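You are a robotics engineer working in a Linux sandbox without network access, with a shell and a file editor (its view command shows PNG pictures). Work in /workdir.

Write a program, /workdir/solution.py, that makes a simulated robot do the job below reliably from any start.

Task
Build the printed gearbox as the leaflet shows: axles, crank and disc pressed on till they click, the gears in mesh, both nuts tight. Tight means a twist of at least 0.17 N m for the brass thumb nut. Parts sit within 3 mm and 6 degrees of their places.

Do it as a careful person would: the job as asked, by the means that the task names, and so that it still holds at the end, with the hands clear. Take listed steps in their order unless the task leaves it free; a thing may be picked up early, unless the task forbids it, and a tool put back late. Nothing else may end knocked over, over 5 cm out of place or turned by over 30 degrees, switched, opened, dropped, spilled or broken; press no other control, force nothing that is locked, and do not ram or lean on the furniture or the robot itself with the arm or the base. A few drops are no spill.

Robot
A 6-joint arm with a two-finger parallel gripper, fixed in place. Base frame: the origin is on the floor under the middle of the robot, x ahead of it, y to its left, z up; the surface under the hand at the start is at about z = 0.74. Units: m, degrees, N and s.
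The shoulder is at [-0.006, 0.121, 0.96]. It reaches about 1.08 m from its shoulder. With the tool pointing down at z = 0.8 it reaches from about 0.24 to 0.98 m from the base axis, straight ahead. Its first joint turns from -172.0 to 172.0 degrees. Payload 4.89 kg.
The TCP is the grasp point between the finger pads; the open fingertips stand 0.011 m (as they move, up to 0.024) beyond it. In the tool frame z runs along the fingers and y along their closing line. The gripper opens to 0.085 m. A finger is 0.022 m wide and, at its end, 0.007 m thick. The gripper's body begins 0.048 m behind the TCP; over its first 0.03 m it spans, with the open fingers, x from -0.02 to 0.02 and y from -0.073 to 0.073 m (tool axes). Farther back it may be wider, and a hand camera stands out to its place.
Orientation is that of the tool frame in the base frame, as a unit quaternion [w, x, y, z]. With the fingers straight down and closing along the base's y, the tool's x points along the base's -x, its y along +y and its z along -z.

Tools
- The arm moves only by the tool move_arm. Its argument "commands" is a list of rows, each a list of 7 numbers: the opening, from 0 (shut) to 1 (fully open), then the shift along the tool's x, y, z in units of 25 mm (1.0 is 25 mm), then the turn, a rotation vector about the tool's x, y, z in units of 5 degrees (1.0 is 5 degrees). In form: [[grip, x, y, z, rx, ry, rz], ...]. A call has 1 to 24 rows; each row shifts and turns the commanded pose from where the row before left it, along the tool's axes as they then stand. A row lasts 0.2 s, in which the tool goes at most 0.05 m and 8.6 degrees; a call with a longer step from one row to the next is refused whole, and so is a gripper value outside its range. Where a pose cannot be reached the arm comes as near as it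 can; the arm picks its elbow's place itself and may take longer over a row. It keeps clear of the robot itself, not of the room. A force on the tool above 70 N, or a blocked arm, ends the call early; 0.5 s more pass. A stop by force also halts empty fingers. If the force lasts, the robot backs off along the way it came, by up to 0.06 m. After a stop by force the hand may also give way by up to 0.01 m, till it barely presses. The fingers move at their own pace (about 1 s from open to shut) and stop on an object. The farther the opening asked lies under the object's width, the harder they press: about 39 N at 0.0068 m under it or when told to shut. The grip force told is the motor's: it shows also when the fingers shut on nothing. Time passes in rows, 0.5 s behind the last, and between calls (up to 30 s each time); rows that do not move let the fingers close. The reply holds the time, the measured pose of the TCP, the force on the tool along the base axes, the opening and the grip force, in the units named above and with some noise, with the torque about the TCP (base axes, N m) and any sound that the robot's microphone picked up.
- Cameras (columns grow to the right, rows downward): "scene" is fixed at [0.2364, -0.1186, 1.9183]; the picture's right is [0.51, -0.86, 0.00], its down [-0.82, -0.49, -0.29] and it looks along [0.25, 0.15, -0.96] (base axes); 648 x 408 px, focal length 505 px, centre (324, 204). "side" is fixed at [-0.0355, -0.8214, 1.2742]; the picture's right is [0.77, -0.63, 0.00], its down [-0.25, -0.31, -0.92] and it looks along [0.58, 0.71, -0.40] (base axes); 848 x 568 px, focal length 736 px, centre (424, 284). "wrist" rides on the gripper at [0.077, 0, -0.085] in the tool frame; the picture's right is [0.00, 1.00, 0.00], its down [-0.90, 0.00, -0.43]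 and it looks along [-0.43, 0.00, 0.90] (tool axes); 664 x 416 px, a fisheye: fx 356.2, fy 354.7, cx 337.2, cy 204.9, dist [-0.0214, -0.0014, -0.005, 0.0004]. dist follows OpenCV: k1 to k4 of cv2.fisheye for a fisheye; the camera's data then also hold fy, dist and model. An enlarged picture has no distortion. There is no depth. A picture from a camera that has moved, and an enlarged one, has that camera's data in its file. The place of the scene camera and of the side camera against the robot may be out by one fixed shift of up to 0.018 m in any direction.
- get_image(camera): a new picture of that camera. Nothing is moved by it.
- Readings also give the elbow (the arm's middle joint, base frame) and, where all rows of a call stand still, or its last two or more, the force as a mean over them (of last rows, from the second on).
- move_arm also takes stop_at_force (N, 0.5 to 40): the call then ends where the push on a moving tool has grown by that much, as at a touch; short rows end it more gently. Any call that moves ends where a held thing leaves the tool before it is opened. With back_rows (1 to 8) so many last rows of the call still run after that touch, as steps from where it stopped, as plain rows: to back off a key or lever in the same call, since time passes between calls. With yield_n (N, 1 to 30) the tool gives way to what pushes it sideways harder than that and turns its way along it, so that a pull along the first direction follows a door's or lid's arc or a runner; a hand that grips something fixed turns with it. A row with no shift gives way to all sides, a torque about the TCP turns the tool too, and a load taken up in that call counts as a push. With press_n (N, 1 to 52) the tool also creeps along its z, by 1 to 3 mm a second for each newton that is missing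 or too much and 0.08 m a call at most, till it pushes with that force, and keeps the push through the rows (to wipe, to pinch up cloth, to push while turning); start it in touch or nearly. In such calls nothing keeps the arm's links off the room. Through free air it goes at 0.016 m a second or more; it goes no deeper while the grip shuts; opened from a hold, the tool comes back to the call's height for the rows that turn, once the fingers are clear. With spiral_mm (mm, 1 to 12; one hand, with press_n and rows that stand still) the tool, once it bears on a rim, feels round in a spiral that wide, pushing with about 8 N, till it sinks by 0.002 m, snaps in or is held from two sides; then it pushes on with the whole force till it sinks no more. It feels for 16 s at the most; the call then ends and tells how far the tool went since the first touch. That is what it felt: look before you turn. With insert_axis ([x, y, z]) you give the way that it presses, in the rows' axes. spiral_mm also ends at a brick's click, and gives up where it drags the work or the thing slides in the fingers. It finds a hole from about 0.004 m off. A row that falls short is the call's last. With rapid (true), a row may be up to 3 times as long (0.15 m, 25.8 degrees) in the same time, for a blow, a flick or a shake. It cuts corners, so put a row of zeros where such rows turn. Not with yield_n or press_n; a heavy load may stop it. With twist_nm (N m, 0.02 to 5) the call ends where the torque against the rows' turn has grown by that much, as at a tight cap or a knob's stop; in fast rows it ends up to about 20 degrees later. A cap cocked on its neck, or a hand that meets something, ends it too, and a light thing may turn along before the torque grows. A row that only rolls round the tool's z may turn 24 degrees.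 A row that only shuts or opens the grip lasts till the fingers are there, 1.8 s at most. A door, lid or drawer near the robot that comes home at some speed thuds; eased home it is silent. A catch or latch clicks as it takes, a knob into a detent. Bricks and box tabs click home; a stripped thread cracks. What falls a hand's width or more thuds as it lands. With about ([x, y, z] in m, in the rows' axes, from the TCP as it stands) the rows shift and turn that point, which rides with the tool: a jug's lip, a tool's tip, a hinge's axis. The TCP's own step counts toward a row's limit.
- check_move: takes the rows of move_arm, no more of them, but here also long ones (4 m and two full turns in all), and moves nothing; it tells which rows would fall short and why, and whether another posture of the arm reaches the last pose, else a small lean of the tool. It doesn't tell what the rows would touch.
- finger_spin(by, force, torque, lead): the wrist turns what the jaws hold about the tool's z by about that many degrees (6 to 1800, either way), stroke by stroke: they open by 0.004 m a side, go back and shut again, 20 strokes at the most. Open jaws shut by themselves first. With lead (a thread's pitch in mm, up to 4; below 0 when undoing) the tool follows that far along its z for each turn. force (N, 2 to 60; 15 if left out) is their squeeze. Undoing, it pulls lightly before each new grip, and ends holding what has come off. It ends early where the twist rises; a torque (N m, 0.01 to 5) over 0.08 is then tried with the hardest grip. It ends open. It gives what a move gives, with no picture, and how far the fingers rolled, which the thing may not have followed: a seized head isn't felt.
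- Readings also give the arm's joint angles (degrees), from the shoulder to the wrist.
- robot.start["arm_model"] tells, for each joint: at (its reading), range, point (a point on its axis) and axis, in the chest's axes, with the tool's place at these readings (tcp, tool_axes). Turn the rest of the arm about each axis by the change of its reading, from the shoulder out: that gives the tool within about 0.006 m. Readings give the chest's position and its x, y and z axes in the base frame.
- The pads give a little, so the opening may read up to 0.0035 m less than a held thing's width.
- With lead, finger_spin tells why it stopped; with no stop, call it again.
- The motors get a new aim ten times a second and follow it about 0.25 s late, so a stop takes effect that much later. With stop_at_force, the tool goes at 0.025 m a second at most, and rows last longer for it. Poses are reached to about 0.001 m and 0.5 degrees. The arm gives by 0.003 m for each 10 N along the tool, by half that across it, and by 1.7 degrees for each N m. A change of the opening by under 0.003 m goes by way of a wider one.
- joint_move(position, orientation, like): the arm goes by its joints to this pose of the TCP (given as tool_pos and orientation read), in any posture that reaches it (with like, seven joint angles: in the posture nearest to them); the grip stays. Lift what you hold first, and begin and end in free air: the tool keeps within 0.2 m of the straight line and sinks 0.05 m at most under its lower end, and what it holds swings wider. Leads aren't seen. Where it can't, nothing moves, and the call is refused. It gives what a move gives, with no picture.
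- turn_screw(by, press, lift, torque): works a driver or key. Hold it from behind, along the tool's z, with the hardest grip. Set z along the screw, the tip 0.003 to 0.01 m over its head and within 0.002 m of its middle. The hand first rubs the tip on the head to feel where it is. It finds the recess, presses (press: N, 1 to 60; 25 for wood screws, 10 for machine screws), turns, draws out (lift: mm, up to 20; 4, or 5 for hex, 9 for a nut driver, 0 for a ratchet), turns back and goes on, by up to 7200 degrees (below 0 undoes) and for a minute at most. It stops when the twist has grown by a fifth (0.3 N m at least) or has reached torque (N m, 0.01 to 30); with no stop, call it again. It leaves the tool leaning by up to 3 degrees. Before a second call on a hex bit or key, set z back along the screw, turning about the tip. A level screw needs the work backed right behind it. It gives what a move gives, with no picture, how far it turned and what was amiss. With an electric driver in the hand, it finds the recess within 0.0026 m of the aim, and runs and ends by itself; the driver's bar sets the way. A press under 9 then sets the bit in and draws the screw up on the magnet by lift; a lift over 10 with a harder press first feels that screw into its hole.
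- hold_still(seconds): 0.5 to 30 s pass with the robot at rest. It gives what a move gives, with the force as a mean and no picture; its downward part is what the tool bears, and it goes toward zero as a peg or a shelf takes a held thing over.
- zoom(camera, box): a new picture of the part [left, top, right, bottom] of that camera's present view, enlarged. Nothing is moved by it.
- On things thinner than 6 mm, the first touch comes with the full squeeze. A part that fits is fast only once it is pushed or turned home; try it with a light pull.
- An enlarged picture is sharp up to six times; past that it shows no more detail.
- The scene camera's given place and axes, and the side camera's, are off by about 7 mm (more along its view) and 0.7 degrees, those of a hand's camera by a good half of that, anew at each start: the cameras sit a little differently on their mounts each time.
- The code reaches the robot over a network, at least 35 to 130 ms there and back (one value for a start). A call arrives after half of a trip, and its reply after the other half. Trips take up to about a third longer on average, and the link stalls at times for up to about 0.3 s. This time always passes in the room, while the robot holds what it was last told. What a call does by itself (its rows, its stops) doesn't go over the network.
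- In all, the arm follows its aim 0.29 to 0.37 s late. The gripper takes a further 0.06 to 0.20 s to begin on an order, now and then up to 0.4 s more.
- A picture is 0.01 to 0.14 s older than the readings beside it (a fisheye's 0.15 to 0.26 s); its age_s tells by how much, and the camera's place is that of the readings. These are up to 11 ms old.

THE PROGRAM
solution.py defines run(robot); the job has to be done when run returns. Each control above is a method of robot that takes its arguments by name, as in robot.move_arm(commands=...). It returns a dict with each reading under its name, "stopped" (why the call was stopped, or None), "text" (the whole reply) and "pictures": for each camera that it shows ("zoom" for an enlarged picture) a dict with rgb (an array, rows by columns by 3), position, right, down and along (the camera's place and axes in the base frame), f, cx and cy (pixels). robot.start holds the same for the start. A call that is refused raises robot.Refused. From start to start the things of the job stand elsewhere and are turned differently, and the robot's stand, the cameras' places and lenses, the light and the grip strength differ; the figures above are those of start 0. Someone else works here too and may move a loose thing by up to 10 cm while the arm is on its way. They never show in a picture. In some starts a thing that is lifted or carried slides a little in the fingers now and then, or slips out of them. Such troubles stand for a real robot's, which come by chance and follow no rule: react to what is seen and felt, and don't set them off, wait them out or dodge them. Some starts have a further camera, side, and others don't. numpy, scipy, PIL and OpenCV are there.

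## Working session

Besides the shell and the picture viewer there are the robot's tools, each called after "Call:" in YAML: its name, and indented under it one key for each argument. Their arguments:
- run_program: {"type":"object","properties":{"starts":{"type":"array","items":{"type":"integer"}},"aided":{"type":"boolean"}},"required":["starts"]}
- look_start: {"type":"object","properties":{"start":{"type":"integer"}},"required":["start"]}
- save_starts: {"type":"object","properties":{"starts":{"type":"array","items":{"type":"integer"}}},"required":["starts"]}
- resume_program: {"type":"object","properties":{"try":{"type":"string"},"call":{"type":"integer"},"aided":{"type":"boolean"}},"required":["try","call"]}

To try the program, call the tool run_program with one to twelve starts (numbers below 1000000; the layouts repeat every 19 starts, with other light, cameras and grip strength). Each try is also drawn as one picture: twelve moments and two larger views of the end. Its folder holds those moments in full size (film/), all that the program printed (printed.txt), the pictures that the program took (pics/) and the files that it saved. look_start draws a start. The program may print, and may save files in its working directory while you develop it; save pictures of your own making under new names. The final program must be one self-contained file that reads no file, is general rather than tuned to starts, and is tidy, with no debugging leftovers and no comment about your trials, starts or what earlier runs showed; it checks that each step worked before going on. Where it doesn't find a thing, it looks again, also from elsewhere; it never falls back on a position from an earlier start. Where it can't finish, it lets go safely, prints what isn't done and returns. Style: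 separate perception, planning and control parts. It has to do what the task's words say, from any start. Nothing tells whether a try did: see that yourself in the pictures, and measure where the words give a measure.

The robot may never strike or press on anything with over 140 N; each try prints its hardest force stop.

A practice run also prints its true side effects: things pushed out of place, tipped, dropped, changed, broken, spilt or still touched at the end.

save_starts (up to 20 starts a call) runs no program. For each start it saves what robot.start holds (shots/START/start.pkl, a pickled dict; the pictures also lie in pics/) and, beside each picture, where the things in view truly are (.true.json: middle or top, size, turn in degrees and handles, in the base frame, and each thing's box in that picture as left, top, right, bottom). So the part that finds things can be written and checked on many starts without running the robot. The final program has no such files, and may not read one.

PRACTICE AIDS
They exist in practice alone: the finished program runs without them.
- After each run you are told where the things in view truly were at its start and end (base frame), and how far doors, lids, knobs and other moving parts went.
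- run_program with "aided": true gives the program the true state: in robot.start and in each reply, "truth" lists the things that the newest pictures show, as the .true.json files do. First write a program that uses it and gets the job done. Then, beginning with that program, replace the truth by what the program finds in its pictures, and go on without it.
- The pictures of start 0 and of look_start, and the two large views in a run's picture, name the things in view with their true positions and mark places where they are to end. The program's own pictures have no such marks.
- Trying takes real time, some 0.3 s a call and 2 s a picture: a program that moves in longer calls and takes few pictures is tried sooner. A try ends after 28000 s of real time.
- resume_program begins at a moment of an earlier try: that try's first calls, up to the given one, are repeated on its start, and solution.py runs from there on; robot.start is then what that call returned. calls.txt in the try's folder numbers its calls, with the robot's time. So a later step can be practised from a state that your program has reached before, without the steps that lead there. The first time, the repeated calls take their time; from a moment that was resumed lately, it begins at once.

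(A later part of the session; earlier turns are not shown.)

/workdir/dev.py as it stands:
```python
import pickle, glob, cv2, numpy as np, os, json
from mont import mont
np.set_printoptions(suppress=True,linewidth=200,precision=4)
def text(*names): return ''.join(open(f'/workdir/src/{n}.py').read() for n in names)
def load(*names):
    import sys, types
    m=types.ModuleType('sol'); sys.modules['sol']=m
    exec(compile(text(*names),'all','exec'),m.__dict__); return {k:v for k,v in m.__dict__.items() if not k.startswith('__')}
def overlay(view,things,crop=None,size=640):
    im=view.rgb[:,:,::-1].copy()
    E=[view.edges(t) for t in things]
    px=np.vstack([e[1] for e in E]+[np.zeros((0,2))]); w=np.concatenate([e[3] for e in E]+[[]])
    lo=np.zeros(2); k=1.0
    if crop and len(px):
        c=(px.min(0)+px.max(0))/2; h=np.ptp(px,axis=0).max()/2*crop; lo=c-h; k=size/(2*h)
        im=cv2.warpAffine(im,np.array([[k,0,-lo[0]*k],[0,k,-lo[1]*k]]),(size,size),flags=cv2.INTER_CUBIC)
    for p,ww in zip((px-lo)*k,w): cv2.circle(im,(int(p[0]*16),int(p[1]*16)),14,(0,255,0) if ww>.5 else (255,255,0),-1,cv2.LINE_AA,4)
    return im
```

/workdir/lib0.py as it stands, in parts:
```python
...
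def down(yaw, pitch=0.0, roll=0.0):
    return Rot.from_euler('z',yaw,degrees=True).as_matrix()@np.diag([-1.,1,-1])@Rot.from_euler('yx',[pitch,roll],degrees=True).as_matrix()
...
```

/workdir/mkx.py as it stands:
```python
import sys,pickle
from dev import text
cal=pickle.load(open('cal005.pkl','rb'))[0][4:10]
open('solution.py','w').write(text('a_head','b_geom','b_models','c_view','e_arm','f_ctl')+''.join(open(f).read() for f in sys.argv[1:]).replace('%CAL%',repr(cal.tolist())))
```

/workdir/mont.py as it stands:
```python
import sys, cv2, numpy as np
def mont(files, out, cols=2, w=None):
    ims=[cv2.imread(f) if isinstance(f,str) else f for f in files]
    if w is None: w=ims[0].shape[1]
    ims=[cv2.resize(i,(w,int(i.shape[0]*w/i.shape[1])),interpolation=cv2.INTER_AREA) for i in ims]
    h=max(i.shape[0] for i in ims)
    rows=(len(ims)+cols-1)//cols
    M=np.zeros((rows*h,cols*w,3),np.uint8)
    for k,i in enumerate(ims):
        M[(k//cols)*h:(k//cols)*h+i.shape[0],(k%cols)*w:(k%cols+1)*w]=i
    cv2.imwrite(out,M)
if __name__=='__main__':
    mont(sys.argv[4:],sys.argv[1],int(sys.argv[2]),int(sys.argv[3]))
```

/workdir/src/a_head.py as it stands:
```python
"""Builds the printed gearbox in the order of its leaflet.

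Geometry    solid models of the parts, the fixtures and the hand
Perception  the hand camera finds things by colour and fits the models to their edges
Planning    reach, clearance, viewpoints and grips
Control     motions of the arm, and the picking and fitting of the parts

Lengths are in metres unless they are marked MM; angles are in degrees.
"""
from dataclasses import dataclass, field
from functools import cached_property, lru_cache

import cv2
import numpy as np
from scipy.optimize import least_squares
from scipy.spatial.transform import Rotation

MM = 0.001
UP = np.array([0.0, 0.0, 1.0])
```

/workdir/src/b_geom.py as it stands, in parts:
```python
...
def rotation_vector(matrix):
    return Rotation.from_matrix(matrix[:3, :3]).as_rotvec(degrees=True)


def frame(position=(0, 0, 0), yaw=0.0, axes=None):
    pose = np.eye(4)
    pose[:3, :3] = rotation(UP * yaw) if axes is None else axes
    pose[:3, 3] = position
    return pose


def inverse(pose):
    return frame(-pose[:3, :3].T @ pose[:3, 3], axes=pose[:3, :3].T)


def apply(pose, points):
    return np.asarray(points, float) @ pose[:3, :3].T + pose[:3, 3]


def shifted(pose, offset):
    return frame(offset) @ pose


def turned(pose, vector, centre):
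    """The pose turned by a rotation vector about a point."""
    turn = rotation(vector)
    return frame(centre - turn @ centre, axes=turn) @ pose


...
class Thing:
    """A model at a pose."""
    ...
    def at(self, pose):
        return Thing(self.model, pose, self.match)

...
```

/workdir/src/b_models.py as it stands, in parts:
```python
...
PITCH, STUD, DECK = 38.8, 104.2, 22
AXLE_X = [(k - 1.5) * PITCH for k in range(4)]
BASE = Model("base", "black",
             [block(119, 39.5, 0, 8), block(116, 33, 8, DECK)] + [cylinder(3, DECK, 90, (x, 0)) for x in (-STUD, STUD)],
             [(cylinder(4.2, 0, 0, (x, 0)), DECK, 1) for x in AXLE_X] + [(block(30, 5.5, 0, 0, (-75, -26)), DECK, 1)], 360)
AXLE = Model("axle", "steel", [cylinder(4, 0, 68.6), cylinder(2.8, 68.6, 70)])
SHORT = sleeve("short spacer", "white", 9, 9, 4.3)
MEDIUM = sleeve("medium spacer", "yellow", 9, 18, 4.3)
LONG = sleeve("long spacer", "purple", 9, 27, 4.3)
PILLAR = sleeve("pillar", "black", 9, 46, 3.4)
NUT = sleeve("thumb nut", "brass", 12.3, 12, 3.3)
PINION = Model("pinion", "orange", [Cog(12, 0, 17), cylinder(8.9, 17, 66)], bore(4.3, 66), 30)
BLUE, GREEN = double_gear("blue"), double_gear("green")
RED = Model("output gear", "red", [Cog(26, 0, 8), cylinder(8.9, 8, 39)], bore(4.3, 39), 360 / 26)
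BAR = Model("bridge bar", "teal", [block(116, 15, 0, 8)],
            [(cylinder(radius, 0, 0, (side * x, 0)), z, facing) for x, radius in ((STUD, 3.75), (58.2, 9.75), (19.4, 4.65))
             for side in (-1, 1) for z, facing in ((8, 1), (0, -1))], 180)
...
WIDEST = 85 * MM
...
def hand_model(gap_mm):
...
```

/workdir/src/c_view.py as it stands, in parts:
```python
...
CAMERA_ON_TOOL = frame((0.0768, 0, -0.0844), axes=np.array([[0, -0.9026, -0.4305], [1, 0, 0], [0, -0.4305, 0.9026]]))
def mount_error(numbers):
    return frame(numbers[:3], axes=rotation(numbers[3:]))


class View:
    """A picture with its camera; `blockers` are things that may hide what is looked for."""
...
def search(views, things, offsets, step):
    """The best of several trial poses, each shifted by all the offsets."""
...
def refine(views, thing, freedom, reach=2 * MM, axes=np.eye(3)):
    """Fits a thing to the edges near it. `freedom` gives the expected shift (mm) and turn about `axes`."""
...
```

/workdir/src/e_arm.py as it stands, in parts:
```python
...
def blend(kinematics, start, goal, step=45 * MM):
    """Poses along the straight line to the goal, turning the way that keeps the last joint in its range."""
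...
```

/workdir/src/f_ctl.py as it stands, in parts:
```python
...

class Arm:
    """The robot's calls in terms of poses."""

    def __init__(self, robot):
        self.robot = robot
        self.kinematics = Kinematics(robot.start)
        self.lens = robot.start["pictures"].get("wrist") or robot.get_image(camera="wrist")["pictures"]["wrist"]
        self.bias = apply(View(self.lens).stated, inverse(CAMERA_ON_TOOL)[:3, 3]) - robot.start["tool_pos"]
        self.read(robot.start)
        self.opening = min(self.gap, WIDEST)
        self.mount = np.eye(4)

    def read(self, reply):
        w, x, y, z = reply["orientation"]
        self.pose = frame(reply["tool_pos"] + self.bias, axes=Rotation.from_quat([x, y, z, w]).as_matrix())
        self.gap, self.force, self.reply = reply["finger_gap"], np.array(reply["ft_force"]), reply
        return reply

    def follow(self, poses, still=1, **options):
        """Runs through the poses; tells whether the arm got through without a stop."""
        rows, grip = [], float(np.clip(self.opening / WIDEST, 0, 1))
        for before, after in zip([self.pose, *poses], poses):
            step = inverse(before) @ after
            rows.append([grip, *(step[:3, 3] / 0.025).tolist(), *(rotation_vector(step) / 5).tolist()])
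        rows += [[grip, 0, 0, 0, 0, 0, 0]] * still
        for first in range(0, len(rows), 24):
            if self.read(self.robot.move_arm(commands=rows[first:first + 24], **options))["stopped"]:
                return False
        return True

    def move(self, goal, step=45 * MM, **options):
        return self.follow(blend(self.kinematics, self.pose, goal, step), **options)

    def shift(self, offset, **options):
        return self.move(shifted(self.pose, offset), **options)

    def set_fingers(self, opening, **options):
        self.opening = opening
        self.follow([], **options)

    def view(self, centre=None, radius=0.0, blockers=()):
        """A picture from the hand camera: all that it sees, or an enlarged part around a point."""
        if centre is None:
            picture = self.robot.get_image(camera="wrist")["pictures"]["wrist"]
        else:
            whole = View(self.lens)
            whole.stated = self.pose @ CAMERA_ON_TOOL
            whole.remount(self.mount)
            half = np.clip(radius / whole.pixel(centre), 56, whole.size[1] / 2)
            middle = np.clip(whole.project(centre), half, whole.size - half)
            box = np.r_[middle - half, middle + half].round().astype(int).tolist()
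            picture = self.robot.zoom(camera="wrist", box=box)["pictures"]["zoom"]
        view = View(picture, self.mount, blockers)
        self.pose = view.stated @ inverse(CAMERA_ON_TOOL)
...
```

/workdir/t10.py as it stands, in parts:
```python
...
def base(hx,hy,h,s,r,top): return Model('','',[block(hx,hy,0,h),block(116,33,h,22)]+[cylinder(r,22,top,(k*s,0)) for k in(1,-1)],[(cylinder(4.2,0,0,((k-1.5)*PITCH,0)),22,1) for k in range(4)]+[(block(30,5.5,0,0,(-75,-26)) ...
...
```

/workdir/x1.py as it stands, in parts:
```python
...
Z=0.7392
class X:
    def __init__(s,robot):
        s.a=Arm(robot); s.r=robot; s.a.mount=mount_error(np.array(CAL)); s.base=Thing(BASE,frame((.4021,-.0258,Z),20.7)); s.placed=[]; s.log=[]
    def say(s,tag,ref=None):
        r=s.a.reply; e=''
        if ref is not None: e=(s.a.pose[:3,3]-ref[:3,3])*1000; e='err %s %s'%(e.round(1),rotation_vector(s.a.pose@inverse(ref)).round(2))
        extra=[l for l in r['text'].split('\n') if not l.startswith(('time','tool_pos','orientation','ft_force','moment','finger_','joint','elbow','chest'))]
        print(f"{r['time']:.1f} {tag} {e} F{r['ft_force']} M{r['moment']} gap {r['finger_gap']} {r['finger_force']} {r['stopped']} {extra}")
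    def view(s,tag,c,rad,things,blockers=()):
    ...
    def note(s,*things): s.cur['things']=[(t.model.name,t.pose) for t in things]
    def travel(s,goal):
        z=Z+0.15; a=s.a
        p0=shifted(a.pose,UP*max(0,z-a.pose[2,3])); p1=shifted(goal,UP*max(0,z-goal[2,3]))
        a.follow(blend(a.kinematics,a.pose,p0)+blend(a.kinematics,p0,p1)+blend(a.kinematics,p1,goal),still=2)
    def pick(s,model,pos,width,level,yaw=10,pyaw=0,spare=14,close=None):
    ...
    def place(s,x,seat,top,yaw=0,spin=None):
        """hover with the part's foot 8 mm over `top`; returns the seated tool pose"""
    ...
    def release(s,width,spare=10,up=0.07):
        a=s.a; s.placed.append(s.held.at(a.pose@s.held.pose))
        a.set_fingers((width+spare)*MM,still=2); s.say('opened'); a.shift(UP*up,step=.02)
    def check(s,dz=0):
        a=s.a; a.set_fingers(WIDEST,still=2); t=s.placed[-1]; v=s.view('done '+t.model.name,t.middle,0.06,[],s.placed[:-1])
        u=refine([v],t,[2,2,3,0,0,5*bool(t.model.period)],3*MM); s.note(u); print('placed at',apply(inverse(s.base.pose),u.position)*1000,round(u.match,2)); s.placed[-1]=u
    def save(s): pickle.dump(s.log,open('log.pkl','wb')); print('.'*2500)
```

```bash
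cd /workdir && python - <<'E'
s=open('src/f_ctl.py').read()
a=s.index("    def follow(self"); b=s.index("    def set_fingers")
s=s[:a]+'''    def follow(self, poses, still=1, **options):
        """Runs through the poses; tells whether the arm got through without a stop."""
        grip = float(np.clip(self.opening / WIDEST, 0, 1))
        poses = [*poses] + [poses[-1] if poses else self.aim] * still
        for first in range(0, len(poses), 24):
            path = [self.aim, *poses[first:first + 24]]
            steps = [inverse(before) @ after for before, after in zip(path, path[1:])]
            rows = [[grip, *(step[:3, 3] / 0.025).tolist(), *(rotation_vector(step) / 5).tolist()] for step in steps]
            stopped = self.read(self.robot.move_arm(commands=rows, **options))["stopped"]
            self.track(path, stopped, "press_n" in options)
            if stopped:
                return False
        return True

    def track(self, path, stopped, pressed):
        """Keeps up with the commanded pose, from which the next rows will start."""
        here = self.pose[:3, 3]
        self.aim = path[-1]
        if stopped and "on the row's line" in stopped:
            row = min(int(re.search(r"row (\\d+)", stopped).group(1)), len(path) - 1)
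            before, after = path[row - 1], path[row]
            line = after[:3, 3] - before[:3, 3]
            self.aim = shifted(before, line * ((here - before[:3, 3]) @ line) / (line @ line + 1e-12))
        elif stopped:
            self.aim = self.pose
        elif pressed:
            self.aim = shifted(self.aim, UP * (here[2] - self.aim[2, 3] - self.force[2] * GIVE))

    def move(self, goal, step=45 * MM, **options):
        return self.follow(blend(self.kinematics, self.aim, goal, step), **options)

    def shift(self, offset, **options):
        return self.move(shifted(self.aim, offset), **options)

'''+s[b:]
s=s.replace("        self.opening = min(self.gap, WIDEST)\n","        self.aim, self.opening = self.pose, min(self.gap, WIDEST)\n")
s=s.replace("class Arm:","GIVE = 0.3 * MM    # how far the arm gives along the tool for each newton\n\n\nclass Arm:")
open('src/f_ctl.py','w').write(s)
s=open('src/a_head.py').read().replace("from dataclasses","import re\nfrom dataclasses"); open('src/a_head.py','w').write(s)
s=open('x1.py').read()
s=s.replace("""        p0=shifted(a.pose,UP*max(0,z-a.pose[2,3]))""","""        p0=shifted(a.aim,UP*max(0,z-a.aim[2,3]))""").replace("blend(a.kinematics,a.pose,p0)","blend(a.kinematics,a.aim,p0)")
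s=s.replace("        s.a=Arm(robot);","""        if 'arm_model' not in robot.start or 'tool_pos' not in robot.start:
            st=dict(robot.hold_still(seconds=.5)); st['pictures']=robot.get_image(camera='wrist')['pictures']; st['arm_model']=%MODEL%; robot=Wrap(robot,st)
        s.a=Arm(robot);""").replace("class X:","""class Wrap:
    def __init__(s,r,st): s.r=r; s.start=st
    def __getattr__(s,k): return getattr(s.r,k)
class X:""").replace("'elbow','chest'))]","'elbow','chest','stopped','mean force'))]").replace("{r['stopped']}","{str(r['stopped'])[:80]}")
open('x1.py','w').write(s)
s=open('mkx.py').read().replace("repr(cal.tolist()))","repr(cal.tolist())).replace('%MODEL%',repr(pickle.load(open('shots/0/start.pkl','rb'))['arm_model']))")
open('mkx.py','w').write(s)
E
cat > x3run.py <<'E'
def run(robot):
    print(robot.start.keys())
    s=X(robot); a=s.a; s.base=Thing(BASE,frame((.4012,-.025,Z),20.6))
    def put(m,x,z): s.placed.append(Thing(m,s.base.pose@frame(np.array([x,0,DECK+z])*MM)))
    for x in AXLE_X: put(AXLE,x,-14)
    put(PINION,AXLE_X[0],0);put(BLUE,AXLE_X[1],9);put(MEDIUM,AXLE_X[2],0);put(LONG,AXLE_X[3],0)
    def fit(x,seat,top,w):
        g=s.place(x,seat,top)
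        a.move(shifted(g,UP*(top-8-seat)*MM),step=.003,stop_at_force=5); s.say('on',shifted(g,UP*(top-8-seat)*MM))
        if a.reply['stopped'] and a.pose[2,3]-g[2,3]>(top-3-seat)*MM:
            a.follow([],still=2,press_n=8,spiral_mm=3); s.say('spiral',g)
        a.move(shifted(g,-UP*.002),step=.005,stop_at_force=9); s.say('down',g)
        if a.pose[2,3]-g[2,3]>0.003 and w in (28,17.8):
            a.move(turned(a.aim,UP*7,a.aim[:3,3]),still=3,press_n=4); s.say('twist',g)
            a.move(shifted(g,-UP*.002),step=.005,stop_at_force=9); s.say('down',g)
        s.release(w); s.check()
    try:
        s.pick(GREEN,(.715,-.02,Z),28,9.5,close=(15,30)); fit(AXLE_X[2],18,56,28)
        s.pick(RED,(.586,-.27,Z+.006),17.8,20); fit(AXLE_X[3],27,56,17.8)
        for p,x in (((.654,.487,Z),-STUD),((.57,.525,Z),STUD)):
            s.pick(PILLAR,p,18,28); fit(x,0,68,18)
        s.pick(MEDIUM,(.342,.268,Z),18,4); fit(AXLE_X[1],27,56,18)
        s.pick(SHORT,(.369,.182,Z),18,1.5); fit(AXLE_X[2],36,56,18)
        s.pick(BAR,(.694,-.274,Z+.018),30,-4,yaw=-80,pyaw=-88,close=(0,180)); fit(0,46,68,30)
        for p,x in (((.7925,.2393,Z),-STUD),):
            s.pick(NUT,p,24.6,2); g=s.place(x,54,68)
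            a.move(shifted(g,-UP*.002),step=.002,stop_at_force=4); s.say('touch',g)
            a.follow([],still=3,press_n=3); s.say('press',g)
            for k in range(2):
                a.read(robot.finger_spin(by=360,lead=1.0,torque=0.25)); a.aim=a.pose; s.say('spin',g)
                t=s.held.at(frame(apply(g,s.held.position)+UP*(a.pose[2,3]-g[2,3]))); v=s.view('nut',t.middle,0.03,[])
                u=refine([v],t,[.3,.3,3,0,0,0],3*MM); s.note(u); print('nut at',apply(inverse(s.base.pose),u.position)*1000,round(u.match,2))
    finally: s.save()
E
python mkx.py x1.py x3run.py && python -c "import solution"
```

```text
(no output)
```

Call:
resume_program:
  try: "006_start0"
  call: 164
  aided: true

```text
start 0: the program ran to its end; ended at 561 s after 135 calls; force stops 0; side effects: none; picture: runs/008_start0/film.png
truly, at the start (base frame, m): gearbox base middle [0.403, -0.026, 0.785], turned 21.0 degrees; short spacer middle [0.369, 0.182, 0.744], turned 33.0 degrees; medium spacer middle [0.342, 0.268, 0.749], turned -43.0 degrees; long spacer middle [0.703, 0.104, 0.753], turned 81.0 degrees; medium spacer middle [0.425, 0.09, 0.749], turned 151.0 degrees; short spacer middle [0.526, 0.104, 0.744], turned -123.0 degrees; orange tall pinion middle [0.689, 0.014, 0.773], turned 88.0 degrees; blue double gear middle [0.674, -0.499, 0.749], turned 120.0 degrees; green double gear middle [0.692, -0.065, 0.749], turned -59.0 degrees; red output gear middle [0.587, -0.27, 0.765], turned -106.0 degrees; bridge bar middle [0.695, -0.274, 0.762], turned -88.0 degrees; bridge pillar middle [0.654, 0.487, 0.763], turned 56.0 degrees; bridge pillar middle [0.57, 0.525, 0.763], turned -86.0 degrees; steel axle middle [0.666, 0.395,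 0.781], turned -90.0 degrees; steel axle middle [0.666, 0.335, 0.781], turned -90.0 degrees; steel axle middle [0.666, 0.275, 0.781], turned -90.0 degrees
truly, at the end (base frame, m): gearbox base middle [0.403, -0.026, 0.785], turned 21.0 degrees; short spacer middle [0.421, -0.019, 0.766], turned 69.0 degrees; medium spacer middle [0.344, 0.051, 0.749], turned -89.0 degrees; long spacer middle [0.68, 0.059, 0.753], turned 82.0 degrees; medium spacer middle [0.425, 0.09, 0.749], turned 151.0 degrees; short spacer middle [0.526, 0.104, 0.744], turned -123.0 degrees; orange tall pinion middle [0.631, -0.03, 0.752], turned 133.0 degrees; blue double gear middle [0.674, -0.499, 0.749], turned 120.0 degrees; green double gear middle [0.692, -0.065, 0.749], turned -59.0 degrees; red output gear middle [0.457, -0.005, 0.781], turned -90.0 degrees; bridge bar middle [0.403, -0.025, 0.812], turned 21.0 degrees; bridge pillar middle [0.306, -0.063, 0.785], turned 64.0 degrees; bridge pillar middle [0.5, 0.011, 0.785], turned -76.0 degrees; steel axle middle [0.457, -0.005, 0.783], turned -80.0 degrees; steel axle middle [0.421, -0.019, 0.783], turned -77.0 degrees; steel axle middle [0.367, -0.065, 0.766], turned -60.0 degrees
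................................................................................................................................................................................................................................................................................................................................................................................................................................................................................................................................................................................................................................................................................................................................................................................................................................................................................................................................................................................................................................................................................................................................................................................................................................................................................................................................................................................................................................................................................................................................................................................................................................................................................................................................................................................................................................................................................................................................................................................................................................................................................................................................................................................................................................................................................................................................................................................................................................................................................................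...................................................................................................
```

```bash
cd /workdir; ls runs; grep -v '^\.\.\.' runs/008*/printed.txt | tr -s ' ' | grep -vE "lifted|opened|at part" | cut -c1-400
```

```text
002_start0
003_start0
004_start0
004_start1
004_start4
005_start0
005_start1
005_start4
006_start0
007_start0
008_start0
dict_keys(['stopped', 'text', 'time', 'tool_pos', 'orientation', 'ft_force', 'mean force', 'moment', 'finger_gap', 'finger_force', 'joint angles', 'elbow', "joints allow a turn about the tool's z of", 'chest position', 'chest axes', 'truth', 'pictures', 'arm_model'])
== green gear [ 0.7083 -0.017 0.7392] -1.5 0.09
280.5 gripped err [-0.8 -2.2 0.3] [-0.04 0.34 -0.08] F[-0.2, 0.3, -0.5] M[-0.01, -0.02, -0.01] gap 0.0001 28.7 None []
in hand [-2.0941 -0.6684 32.9227] 0.14
base moved [ 0.8826 -0.3163 0. ] -0.06 0.74 held moved [ 0.2556 0.5917 -0.5918] 0.06 free [ 0.75 0.67 -1.24] 0.97 0.09
287.1 near err [-1.5 -2.9 -1.4] [-0.27 0.18 -0.37] F[-0.2, 0.1, -0.3] M[-0.03, -0.01, 0.0] gap 0.0001 28.5 None []
288.9 on err [-0.9 -3.5 0. ] [-0.13 0.09 -0.37] F[0.5, 0.3, 1.1] M[0.04, -0.06, 0.0] gap 0.0001 28.7 None []
290.0 down err [-0.8 -3.5 30. ] [-0.15 0.21 -0.37] F[-0.1, 0.0, 0.8] M[0.02, -0.02, 0.0] gap 0.0001 28.6 stopped in row 3: the force on the tool changed by as much as was asked; the com []
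291.6 twist err [-0.1 -2.5 29.8] [-0.25 0.07 6.75] F[-0.6, 0.1, 2.9] M[0.02, 0.03, 0.0] gap 0.0001 28.1 None []
292.7 down err [-0.3 -2.4 29.8] [-0.09 -0.13 5.7 ] F[0.4, -1.8, 0.8] M[-0.03, -0.04, 0.01] gap 0.0001 29.0 stopped in row 3: the force on the tool changed by as much as was asked; the com []
placed at [17.818 -2.1621 69.557 ] 0.07
== output gear [ 0.5858 -0.2694 0.7452] 11.2 0.77
307.9 gripped err [-2.2 -1.6 0.3] [-0.21 -0.25 -0.24] F[0.6, -0.4, 0.3] M[0.0, 0.01, 0.01] gap 0.0177 38.9 None []
in hand [-1.7923 0.0343 43.8298] 0.74
base moved [-1.2373 -0.2482 0. ] 0.11 0.67 held moved [-0.7851 0.2859 0.019 ] 0.54 free [-1.91 0.06 3.26] 1.2 0.68
314.5 near err [-1. -1.8 0.5] [ 0.11 0.02 -0.37] F[0.1, 0.1, -0.3] M[-0.02, 0.01, 0.03] gap 0.0177 38.9 None []
315.8 on err [-0.4 -2. 8.5] [ 0.11 0.02 -0.37] F[0.3, -0.3, 1.2] M[-0.01, -0.03, 0.0] gap 0.0177 38.9 stopped in row 4: the force on the tool changed by as much as was asked; the com []
325.6 spiral err [ 0.6 0.7 -26.6] [ 0.04 -0.23 -0.37] F[0.7, 0.8, 0.8] M[0.0, -0.05, -0.02] gap 0.0177 38.6 stopped in row 2: it sank and bears again, or is held from two sides; the comman ['the tool went since the first touch: [0.0008, 0.0026, -0.0562]']
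327.6 down err [ 0.6 0.4 -2.1] [ 0.13 -0.09 0.21] F[3.2, 1.4, -2.3] M[0.07, -0.12, 0.02] gap 0.0177 38.4 None []
placed at [60.1223 0.3223 48.7004] 0.2
== pillar [0.6534 0.4874 0.7392] 0.0 0.93
343.2 gripped err [-0.4 -1.2 -1.3] [0.21 0.25 0.1 ] F[-0.5, 0.2, 0.1] M[0.02, -0.03, 0.02] gap 0.0174 38.5 None []
in hand [-0.4119 -0.2078 50.374 ] 0.8
base moved [ 1.5985 -0.3839 0. ] 0.03 0.82 held moved [ 0.1289 -0.2374 -0.2491] 0.69 free [-0.83 0.07 -0.04] 1.45 0.77
351.4 near err [-0.6 -1.2 -0.3] [-0.09 -0.13 -0.18] F[-0.2, 0.1, -1.0] M[0.01, 0.01, -0.01] gap 0.0174 39.1 None []
352.8 on err [ 0.1 -0.6 6.9] [-0.09 -0.13 -0.18] F[-0.2, 0.6, 0.5] M[0.03, -0.02, 0.02] gap 0.0174 39.0 stopped in row 4: the force on the tool changed by as much as was asked; the com []
365.5 spiral err [-0.3 -0.8 4. ] [-0.09 -0.13 -0.18] F[-0.1, -0.5, 0.3] M[0.03, -0.01, -0.03] gap 0.0174 38.9 None ["out of reach, approached as far as the arm can: row 2 (row 2: the arm would meet the robot's body; short by 0.0 m and 0.0 degrees)"]
366.5 down err [-0.3 -0.8 4. ] [-0.09 -0.13 -0.18] F[0.7, 0.2, 0.4] M[0.01, 0.01, 0.0] gap 0.0174 38.8 None ["out of reach, approached as far as the arm can: row 1 (row 1: the arm would meet the robot's body; short by 0.003 m and 0.0 degrees)"]
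placed at [-104.4262 -0.2011 22.7251] 0.78
== pillar [0.5696 0.5251 0.7392] 0.0 0.86
383.0 gripped err [-1.3 0.6 6.8] [-0.03 0.34 -0.13] F[-0.2, 0.1, -0.5] M[0.0, 0.0, 0.0] gap 0.0181 38.9 None []
in hand [-1.2473 0.0248 58.5733] 0.78
base moved [-0.5885 1.0806 0. ] 0.0 0.83 held moved [ 0.0972 -0.076 -0.1919] 0.77 free [-1.25 0. 0.95] 0.89 0.95
390.7 near err [-1.7 -1.8 6.8] [ 0.02 -0.11 -0.06] F[0.6, 0.0, 0.2] M[-0.03, 0.0, -0.01] gap 0.0181 39.0 None []
392.5 on err [-0.5 -1.2 7.1] [ 0.13 -0.09 -0.06] F[-1.0, 1.5, 2.5] M[0.04, 0.01, 0.0] gap 0.0181 38.3 None []
394.0 down err [-0.2 -0.8 53.6] [ 0.11 0.02 -0.06] F[0.2, -0.3, -0.1] M[0.01, -0.01, 0.01] gap 0.0181 39.3 stopped in row 5: the force on the tool changed by as much as was asked; the com []
placed at [103.0564 -0.0148 74.0546] 0.22
== medium spacer [0.3414 0.2681 0.7392] 0.0 0.91
407.9 gripped err [-0.7 -0.3 0.9] [-0.13 0.22 -0.02] F[0.0, 0.8, -1.1] M[-0.01, 0.0, 0.01] gap 0.0183 38.5 None []
in hand [-0.726 -0.1041 28.6934] 0.83
base moved [-0.0514 -0.6734 0. ] -0.01 0.84 held moved [-0.0441 0.0973 -0.2144] 0.62 free [-1.68 0.13 1.32] 2.23 0.91
414.8 near err [-1.3 -1.4 -1.2] [0.23 0.04 0.06] F[-0.4, 0.5, 0.2] M[-0.02, -0.06, 0.02] gap 0.0183 38.9 None []
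416.5 on err [ 0.5 -0.7 0.1] [0.23 0.04 0.06] F[-0.5, 0.0, 0.1] M[0.01, 0.0, 0.01] gap 0.0183 38.9 None []
418.5 down err [ 0.4 -0.7 -2.9] [0.23 0.04 0.06] F[-0.5, -0.5, -0.8] M[-0.01, 0.0, -0.02] gap 0.0183 39.0 None []
placed at [-18.5396 -0.5673 46.8904] 0.04
== short spacer [0.3677 0.1831 0.7392] 0.0 0.95
431.9 gripped err [1.4 0.8 0.8] [-0.03 0.34 -0.13] F[0.1, -0.4, 0.2] M[0.01, 0.0, -0.04] gap 0.0179 38.4 None []
in hand [ 1.5344 -0.0523 25.8355] 0.91
base moved [-0.0286 0.3563 0. ] -0.09 0.79 held moved [-0.0133 -0.3447 -0.233 ] 0.59 free [-1.93 0.07 2.1 ] 2.69 0.9
438.4 near err [ 2.3 2.1 -2.3] [ 0. 0. -0.08] F[0.1, 0.3, 0.9] M[-0.02, 0.01, 0.01] gap 0.0179 38.3 None []
439.5 on err [2.6 1.5 8.7] [ 0. 0. -0.08] F[-0.3, 0.2, 1.7] M[0.01, 0.01, 0.02] gap 0.0179 38.9 stopped in row 3: the force on the tool changed by as much as was asked; the com []
449.3 spiral err [ -0.7 -0.4 -35.5] [-0.17 0.32 0.03] F[0.4, 0.2, 0.5] M[-0.01, -0.04, 0.05] gap 0.0179 38.8 stopped in row 2: it sank and bears again, or is held from two sides; the comman ['the tool went since the first touch: [-0.0032, -0.0017, -0.0562]']
451.7 down err [ 0.2 -0.1 -2. ] [-0.25 0.07 -0.08] F[-2.5, -4.2, -2.0] M[-0.06, 0.06, 0.0] gap 0.0179 39.4 None []
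placed at [19.5079 -0.2368 56.0414] 0.0
== bridge bar [ 0.6944 -0.2731 0.7572] -87.9 0.98
466.8 gripped err [-2.8 0.7 0.1] [-0.33 0.16 0.1 ] F[-1.0, 0.9, 0.5] M[0.08, 0.01, 0.0] gap 0.03 38.7 None []
in hand [-1.1594 -0.029 19.3431] 0.9
base moved [ 0.2124 -0.1476 0. ] 0.1 0.85 held moved [ 0.2175 0.0043 -0.3547] 0.92 free [ 0.12 -0. -0.12] 0.0 0.93
475.2 near err [ 0.1 0.3 -0.5] [ 0. 0. -0.18] F[-0.2, 0.1, -0.7] M[0.01, 0.03, -0.01] gap 0.03 38.3 None []
476.4 on err [ 0.5 -0.1 8.1] [-0.04 0.23 -0.18] F[-1.8, -1.5, -1.7] M[-0.03, 0.09, 0.0] gap 0.03 38.7 stopped in row 3: the force on the tool changed by as much as was asked; the com []
483.3 spiral err [-0.8 0.3 0.4] [-0.07 -0.25 -0.07] F[0.0, -0.6, 2.6] M[0.04, -0.15, -0.01] gap 0.03 38.7 stopped in row 2: it sank and bears again, or is held from two sides; the comman ['the tool went since the first touch: [-0.0012, 0.0009, -0.0082]']
484.9 down err [-0.3 0.6 0.4] [-0.05 -0.36 -0.07] F[-0.3, 0.4, -0.1] M[0.04, -0.04, 0.0] gap 0.03 38.8 stopped in row 2: the force on the tool changed by as much as was asked; the com []
placed at [ 0.8049 0.3557 67.9466] 0.96
== thumb nut [0.7922 0.2394 0.7392] 0.0 0.78
499.4 gripped err [ 2.8 -1.2 4.5] [-0.21 -0.25 -0.02] F[0.0, 0.8, 0.1] M[-0.01, -0.01, -0.01] gap 0.0239 38.7 None []
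in hand [ 3.424 0.0291 29.7301] 0.72
base moved [ 0.2187 -0.6461 0. ] 0.08 0.85 held moved [ 0.0122 0.0566 -0.2555] 0.6 free [-1.69 -0.07 1.87] 1.44 0.67
507.6 near err [-0.1 0.6 0.5] [-0.23 -0.04 -0.26] F[-0.3, -0.6, -0.6] M[0.02, 0.01, 0.0] gap 0.0239 38.9 None []
509.1 touch err [ 0.1 0.4 13.3] [-0.23 -0.04 -0.26] F[-0.2, -0.7, 1.0] M[-0.04, 0.03, 0.01] gap 0.0239 39.7 stopped in row 5: the force on the tool changed by as much as was asked; the com []
510.5 press err [ 0.2 0.5 13.2] [-0.36 0.05 -0.26] F[-3.5, 0.2, 3.1] M[-0.04, 0.09, 0.02] gap 0.0239 39.1 None []
531.0 spin err [-4. -0.2 8.2] [ 0.66 -0.61 -179.79] F[-0.4, -0.7, -1.2] M[0.03, 0.01, -0.02] gap 0.0371 0.0 None ['fingers rolled: 360.0', 'strokes: 3']
nut at [-104.1156 0.7388 79.7762] 0.67
561.3 spin err [-2.8 -0.7 7.4] [ 0.19 -1.06 -179.92] F[0.4, 0.0, -0.6] M[0.03, -0.01, -0.02] gap 0.0371 0.1 None ['fingers rolled: 360.0', 'strokes: 3']
nut at [-104.1912 0.828 78.8474] 0.67
```

```bash
cd /workdir
cat > show.py <<'E'
from dev import *
import sys
G=load('a_head','b_geom','b_models','c_view','e_arm'); globals().update(G)
M={m.name:m for m in G.values() if isinstance(m,Model)}
cal=mount_error(pickle.load(open('cal005.pkl','rb'))[0][4:10])
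def mk(e,mount=cal):
    S=e['stated']; v=View(dict(rgb=e['rgb'],right=S[:3,0],down=S[:3,1],along=S[:3,2],position=S[:3,3],f=e['focal'][0],cx=e['centre'][0]+.5,cy=e['centre'][1]+.5),mount)
    v.blockers=[Thing(hand_model(round(e['gap']/MM)),S@inverse(CAMERA_ON_TOOL))]; return v
if __name__=='__main__':
    ims=[]
    for r,pat in zip(sys.argv[2::2],sys.argv[3::2]):
        L=pickle.load(open(glob.glob(f'runs/{r}*/log.pkl')[0],'rb'))
        for i,e in enumerate(L):
            if re.search(pat,f"{i} {e['tag']}"):
                ims.append(overlay(mk(e),[Thing(M[n],p) for n,p in e.get('things',[])]))
    mont(ims[:12],'v/a.png',int(sys.argv[1]),1560//int(sys.argv[1]))
E
python show.py 3 006 '^(1|2|18) |hover (pin|blue|out)|done blue' 008 'hover (bridge|thumb)'
```

```text
(no output)
```

View /workdir/v/a.png

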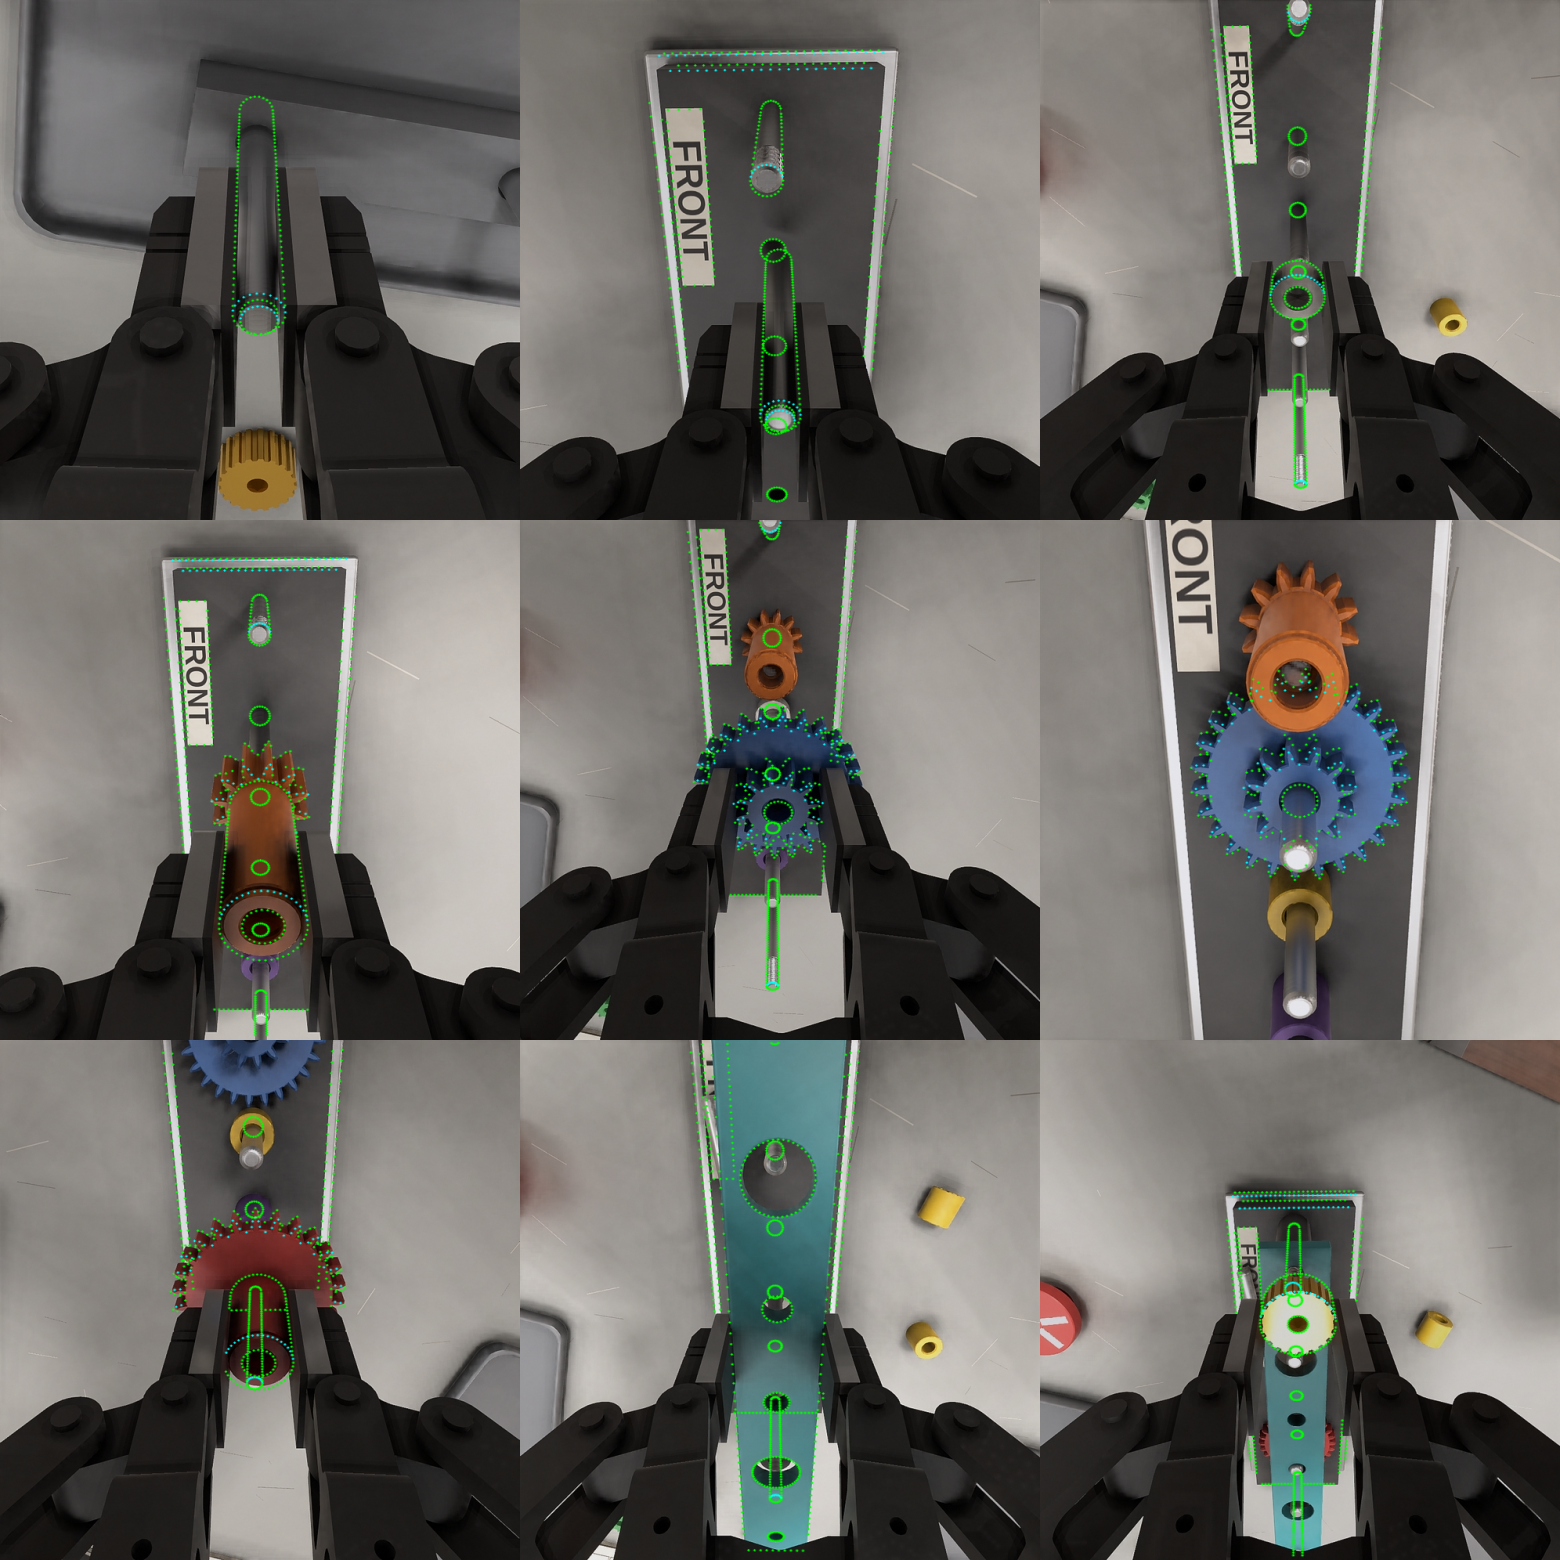

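```bash
cd /workdir && cat > t13.py <<'E'
from show import *
L=pickle.load(open('runs/005_start0/log.pkl','rb'))
A=pickle.load(open('runs/006_start0/log.pkl','rb'));B=pickle.load(open('runs/008_start0/log.pkl','rb'))
def cr(e,c,h):
    im=e['rgb'][c[1]-h:c[1]+h,c[0]-h:c[0]+h,::-1]; return cv2.resize(im,(520,520),interpolation=cv2.INTER_CUBIC)
print([(i,e['tag']) for i,e in enumerate(B)])
ims=[L[16]['rgb'][:,:,::-1],L[18]['rgb'][:,:,::-1],cv2.imread('runs/002_start0/pics/010_zoom.png'),cr(A[2],(340,200),110),B[-1]['rgb'][:,:,::-1],[e for e in A if e['tag']=='grip blue gear'][0]['rgb'][:,:,::-1]]
mont(ims,'v/a.png',3,520)
E
python t13.py
```

```text
[(0, 'look green gear'), (1, 'grip green gear'), (2, 'hover green gear'), (3, 'done green gear'), (4, 'look output gear'), (5, 'grip output gear'), (6, 'hover output gear'), (7, 'done output gear'), (8, 'look pillar'), (9, 'grip pillar'), (10, 'hover pillar'), (11, 'done pillar'), (12, 'look pillar'), (13, 'grip pillar'), (14, 'hover pillar'), (15, 'done pillar'), (16, 'look medium spacer'), (17, 'grip medium spacer'), (18, 'hover medium spacer'), (19, 'done medium spacer'), (20, 'look short spacer'), (21, 'grip short spacer'), (22, 'hover short spacer'), (23, 'done short spacer'), (24, 'look bridge bar'), (25, 'grip bridge bar'), (26, 'hover bridge bar'), (27, 'done bridge bar'), (28, 'look thumb nut'), (29, 'grip thumb nut'), (30, 'hover thumb nut'), (31, 'nut'), (32, 'nut')]
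```

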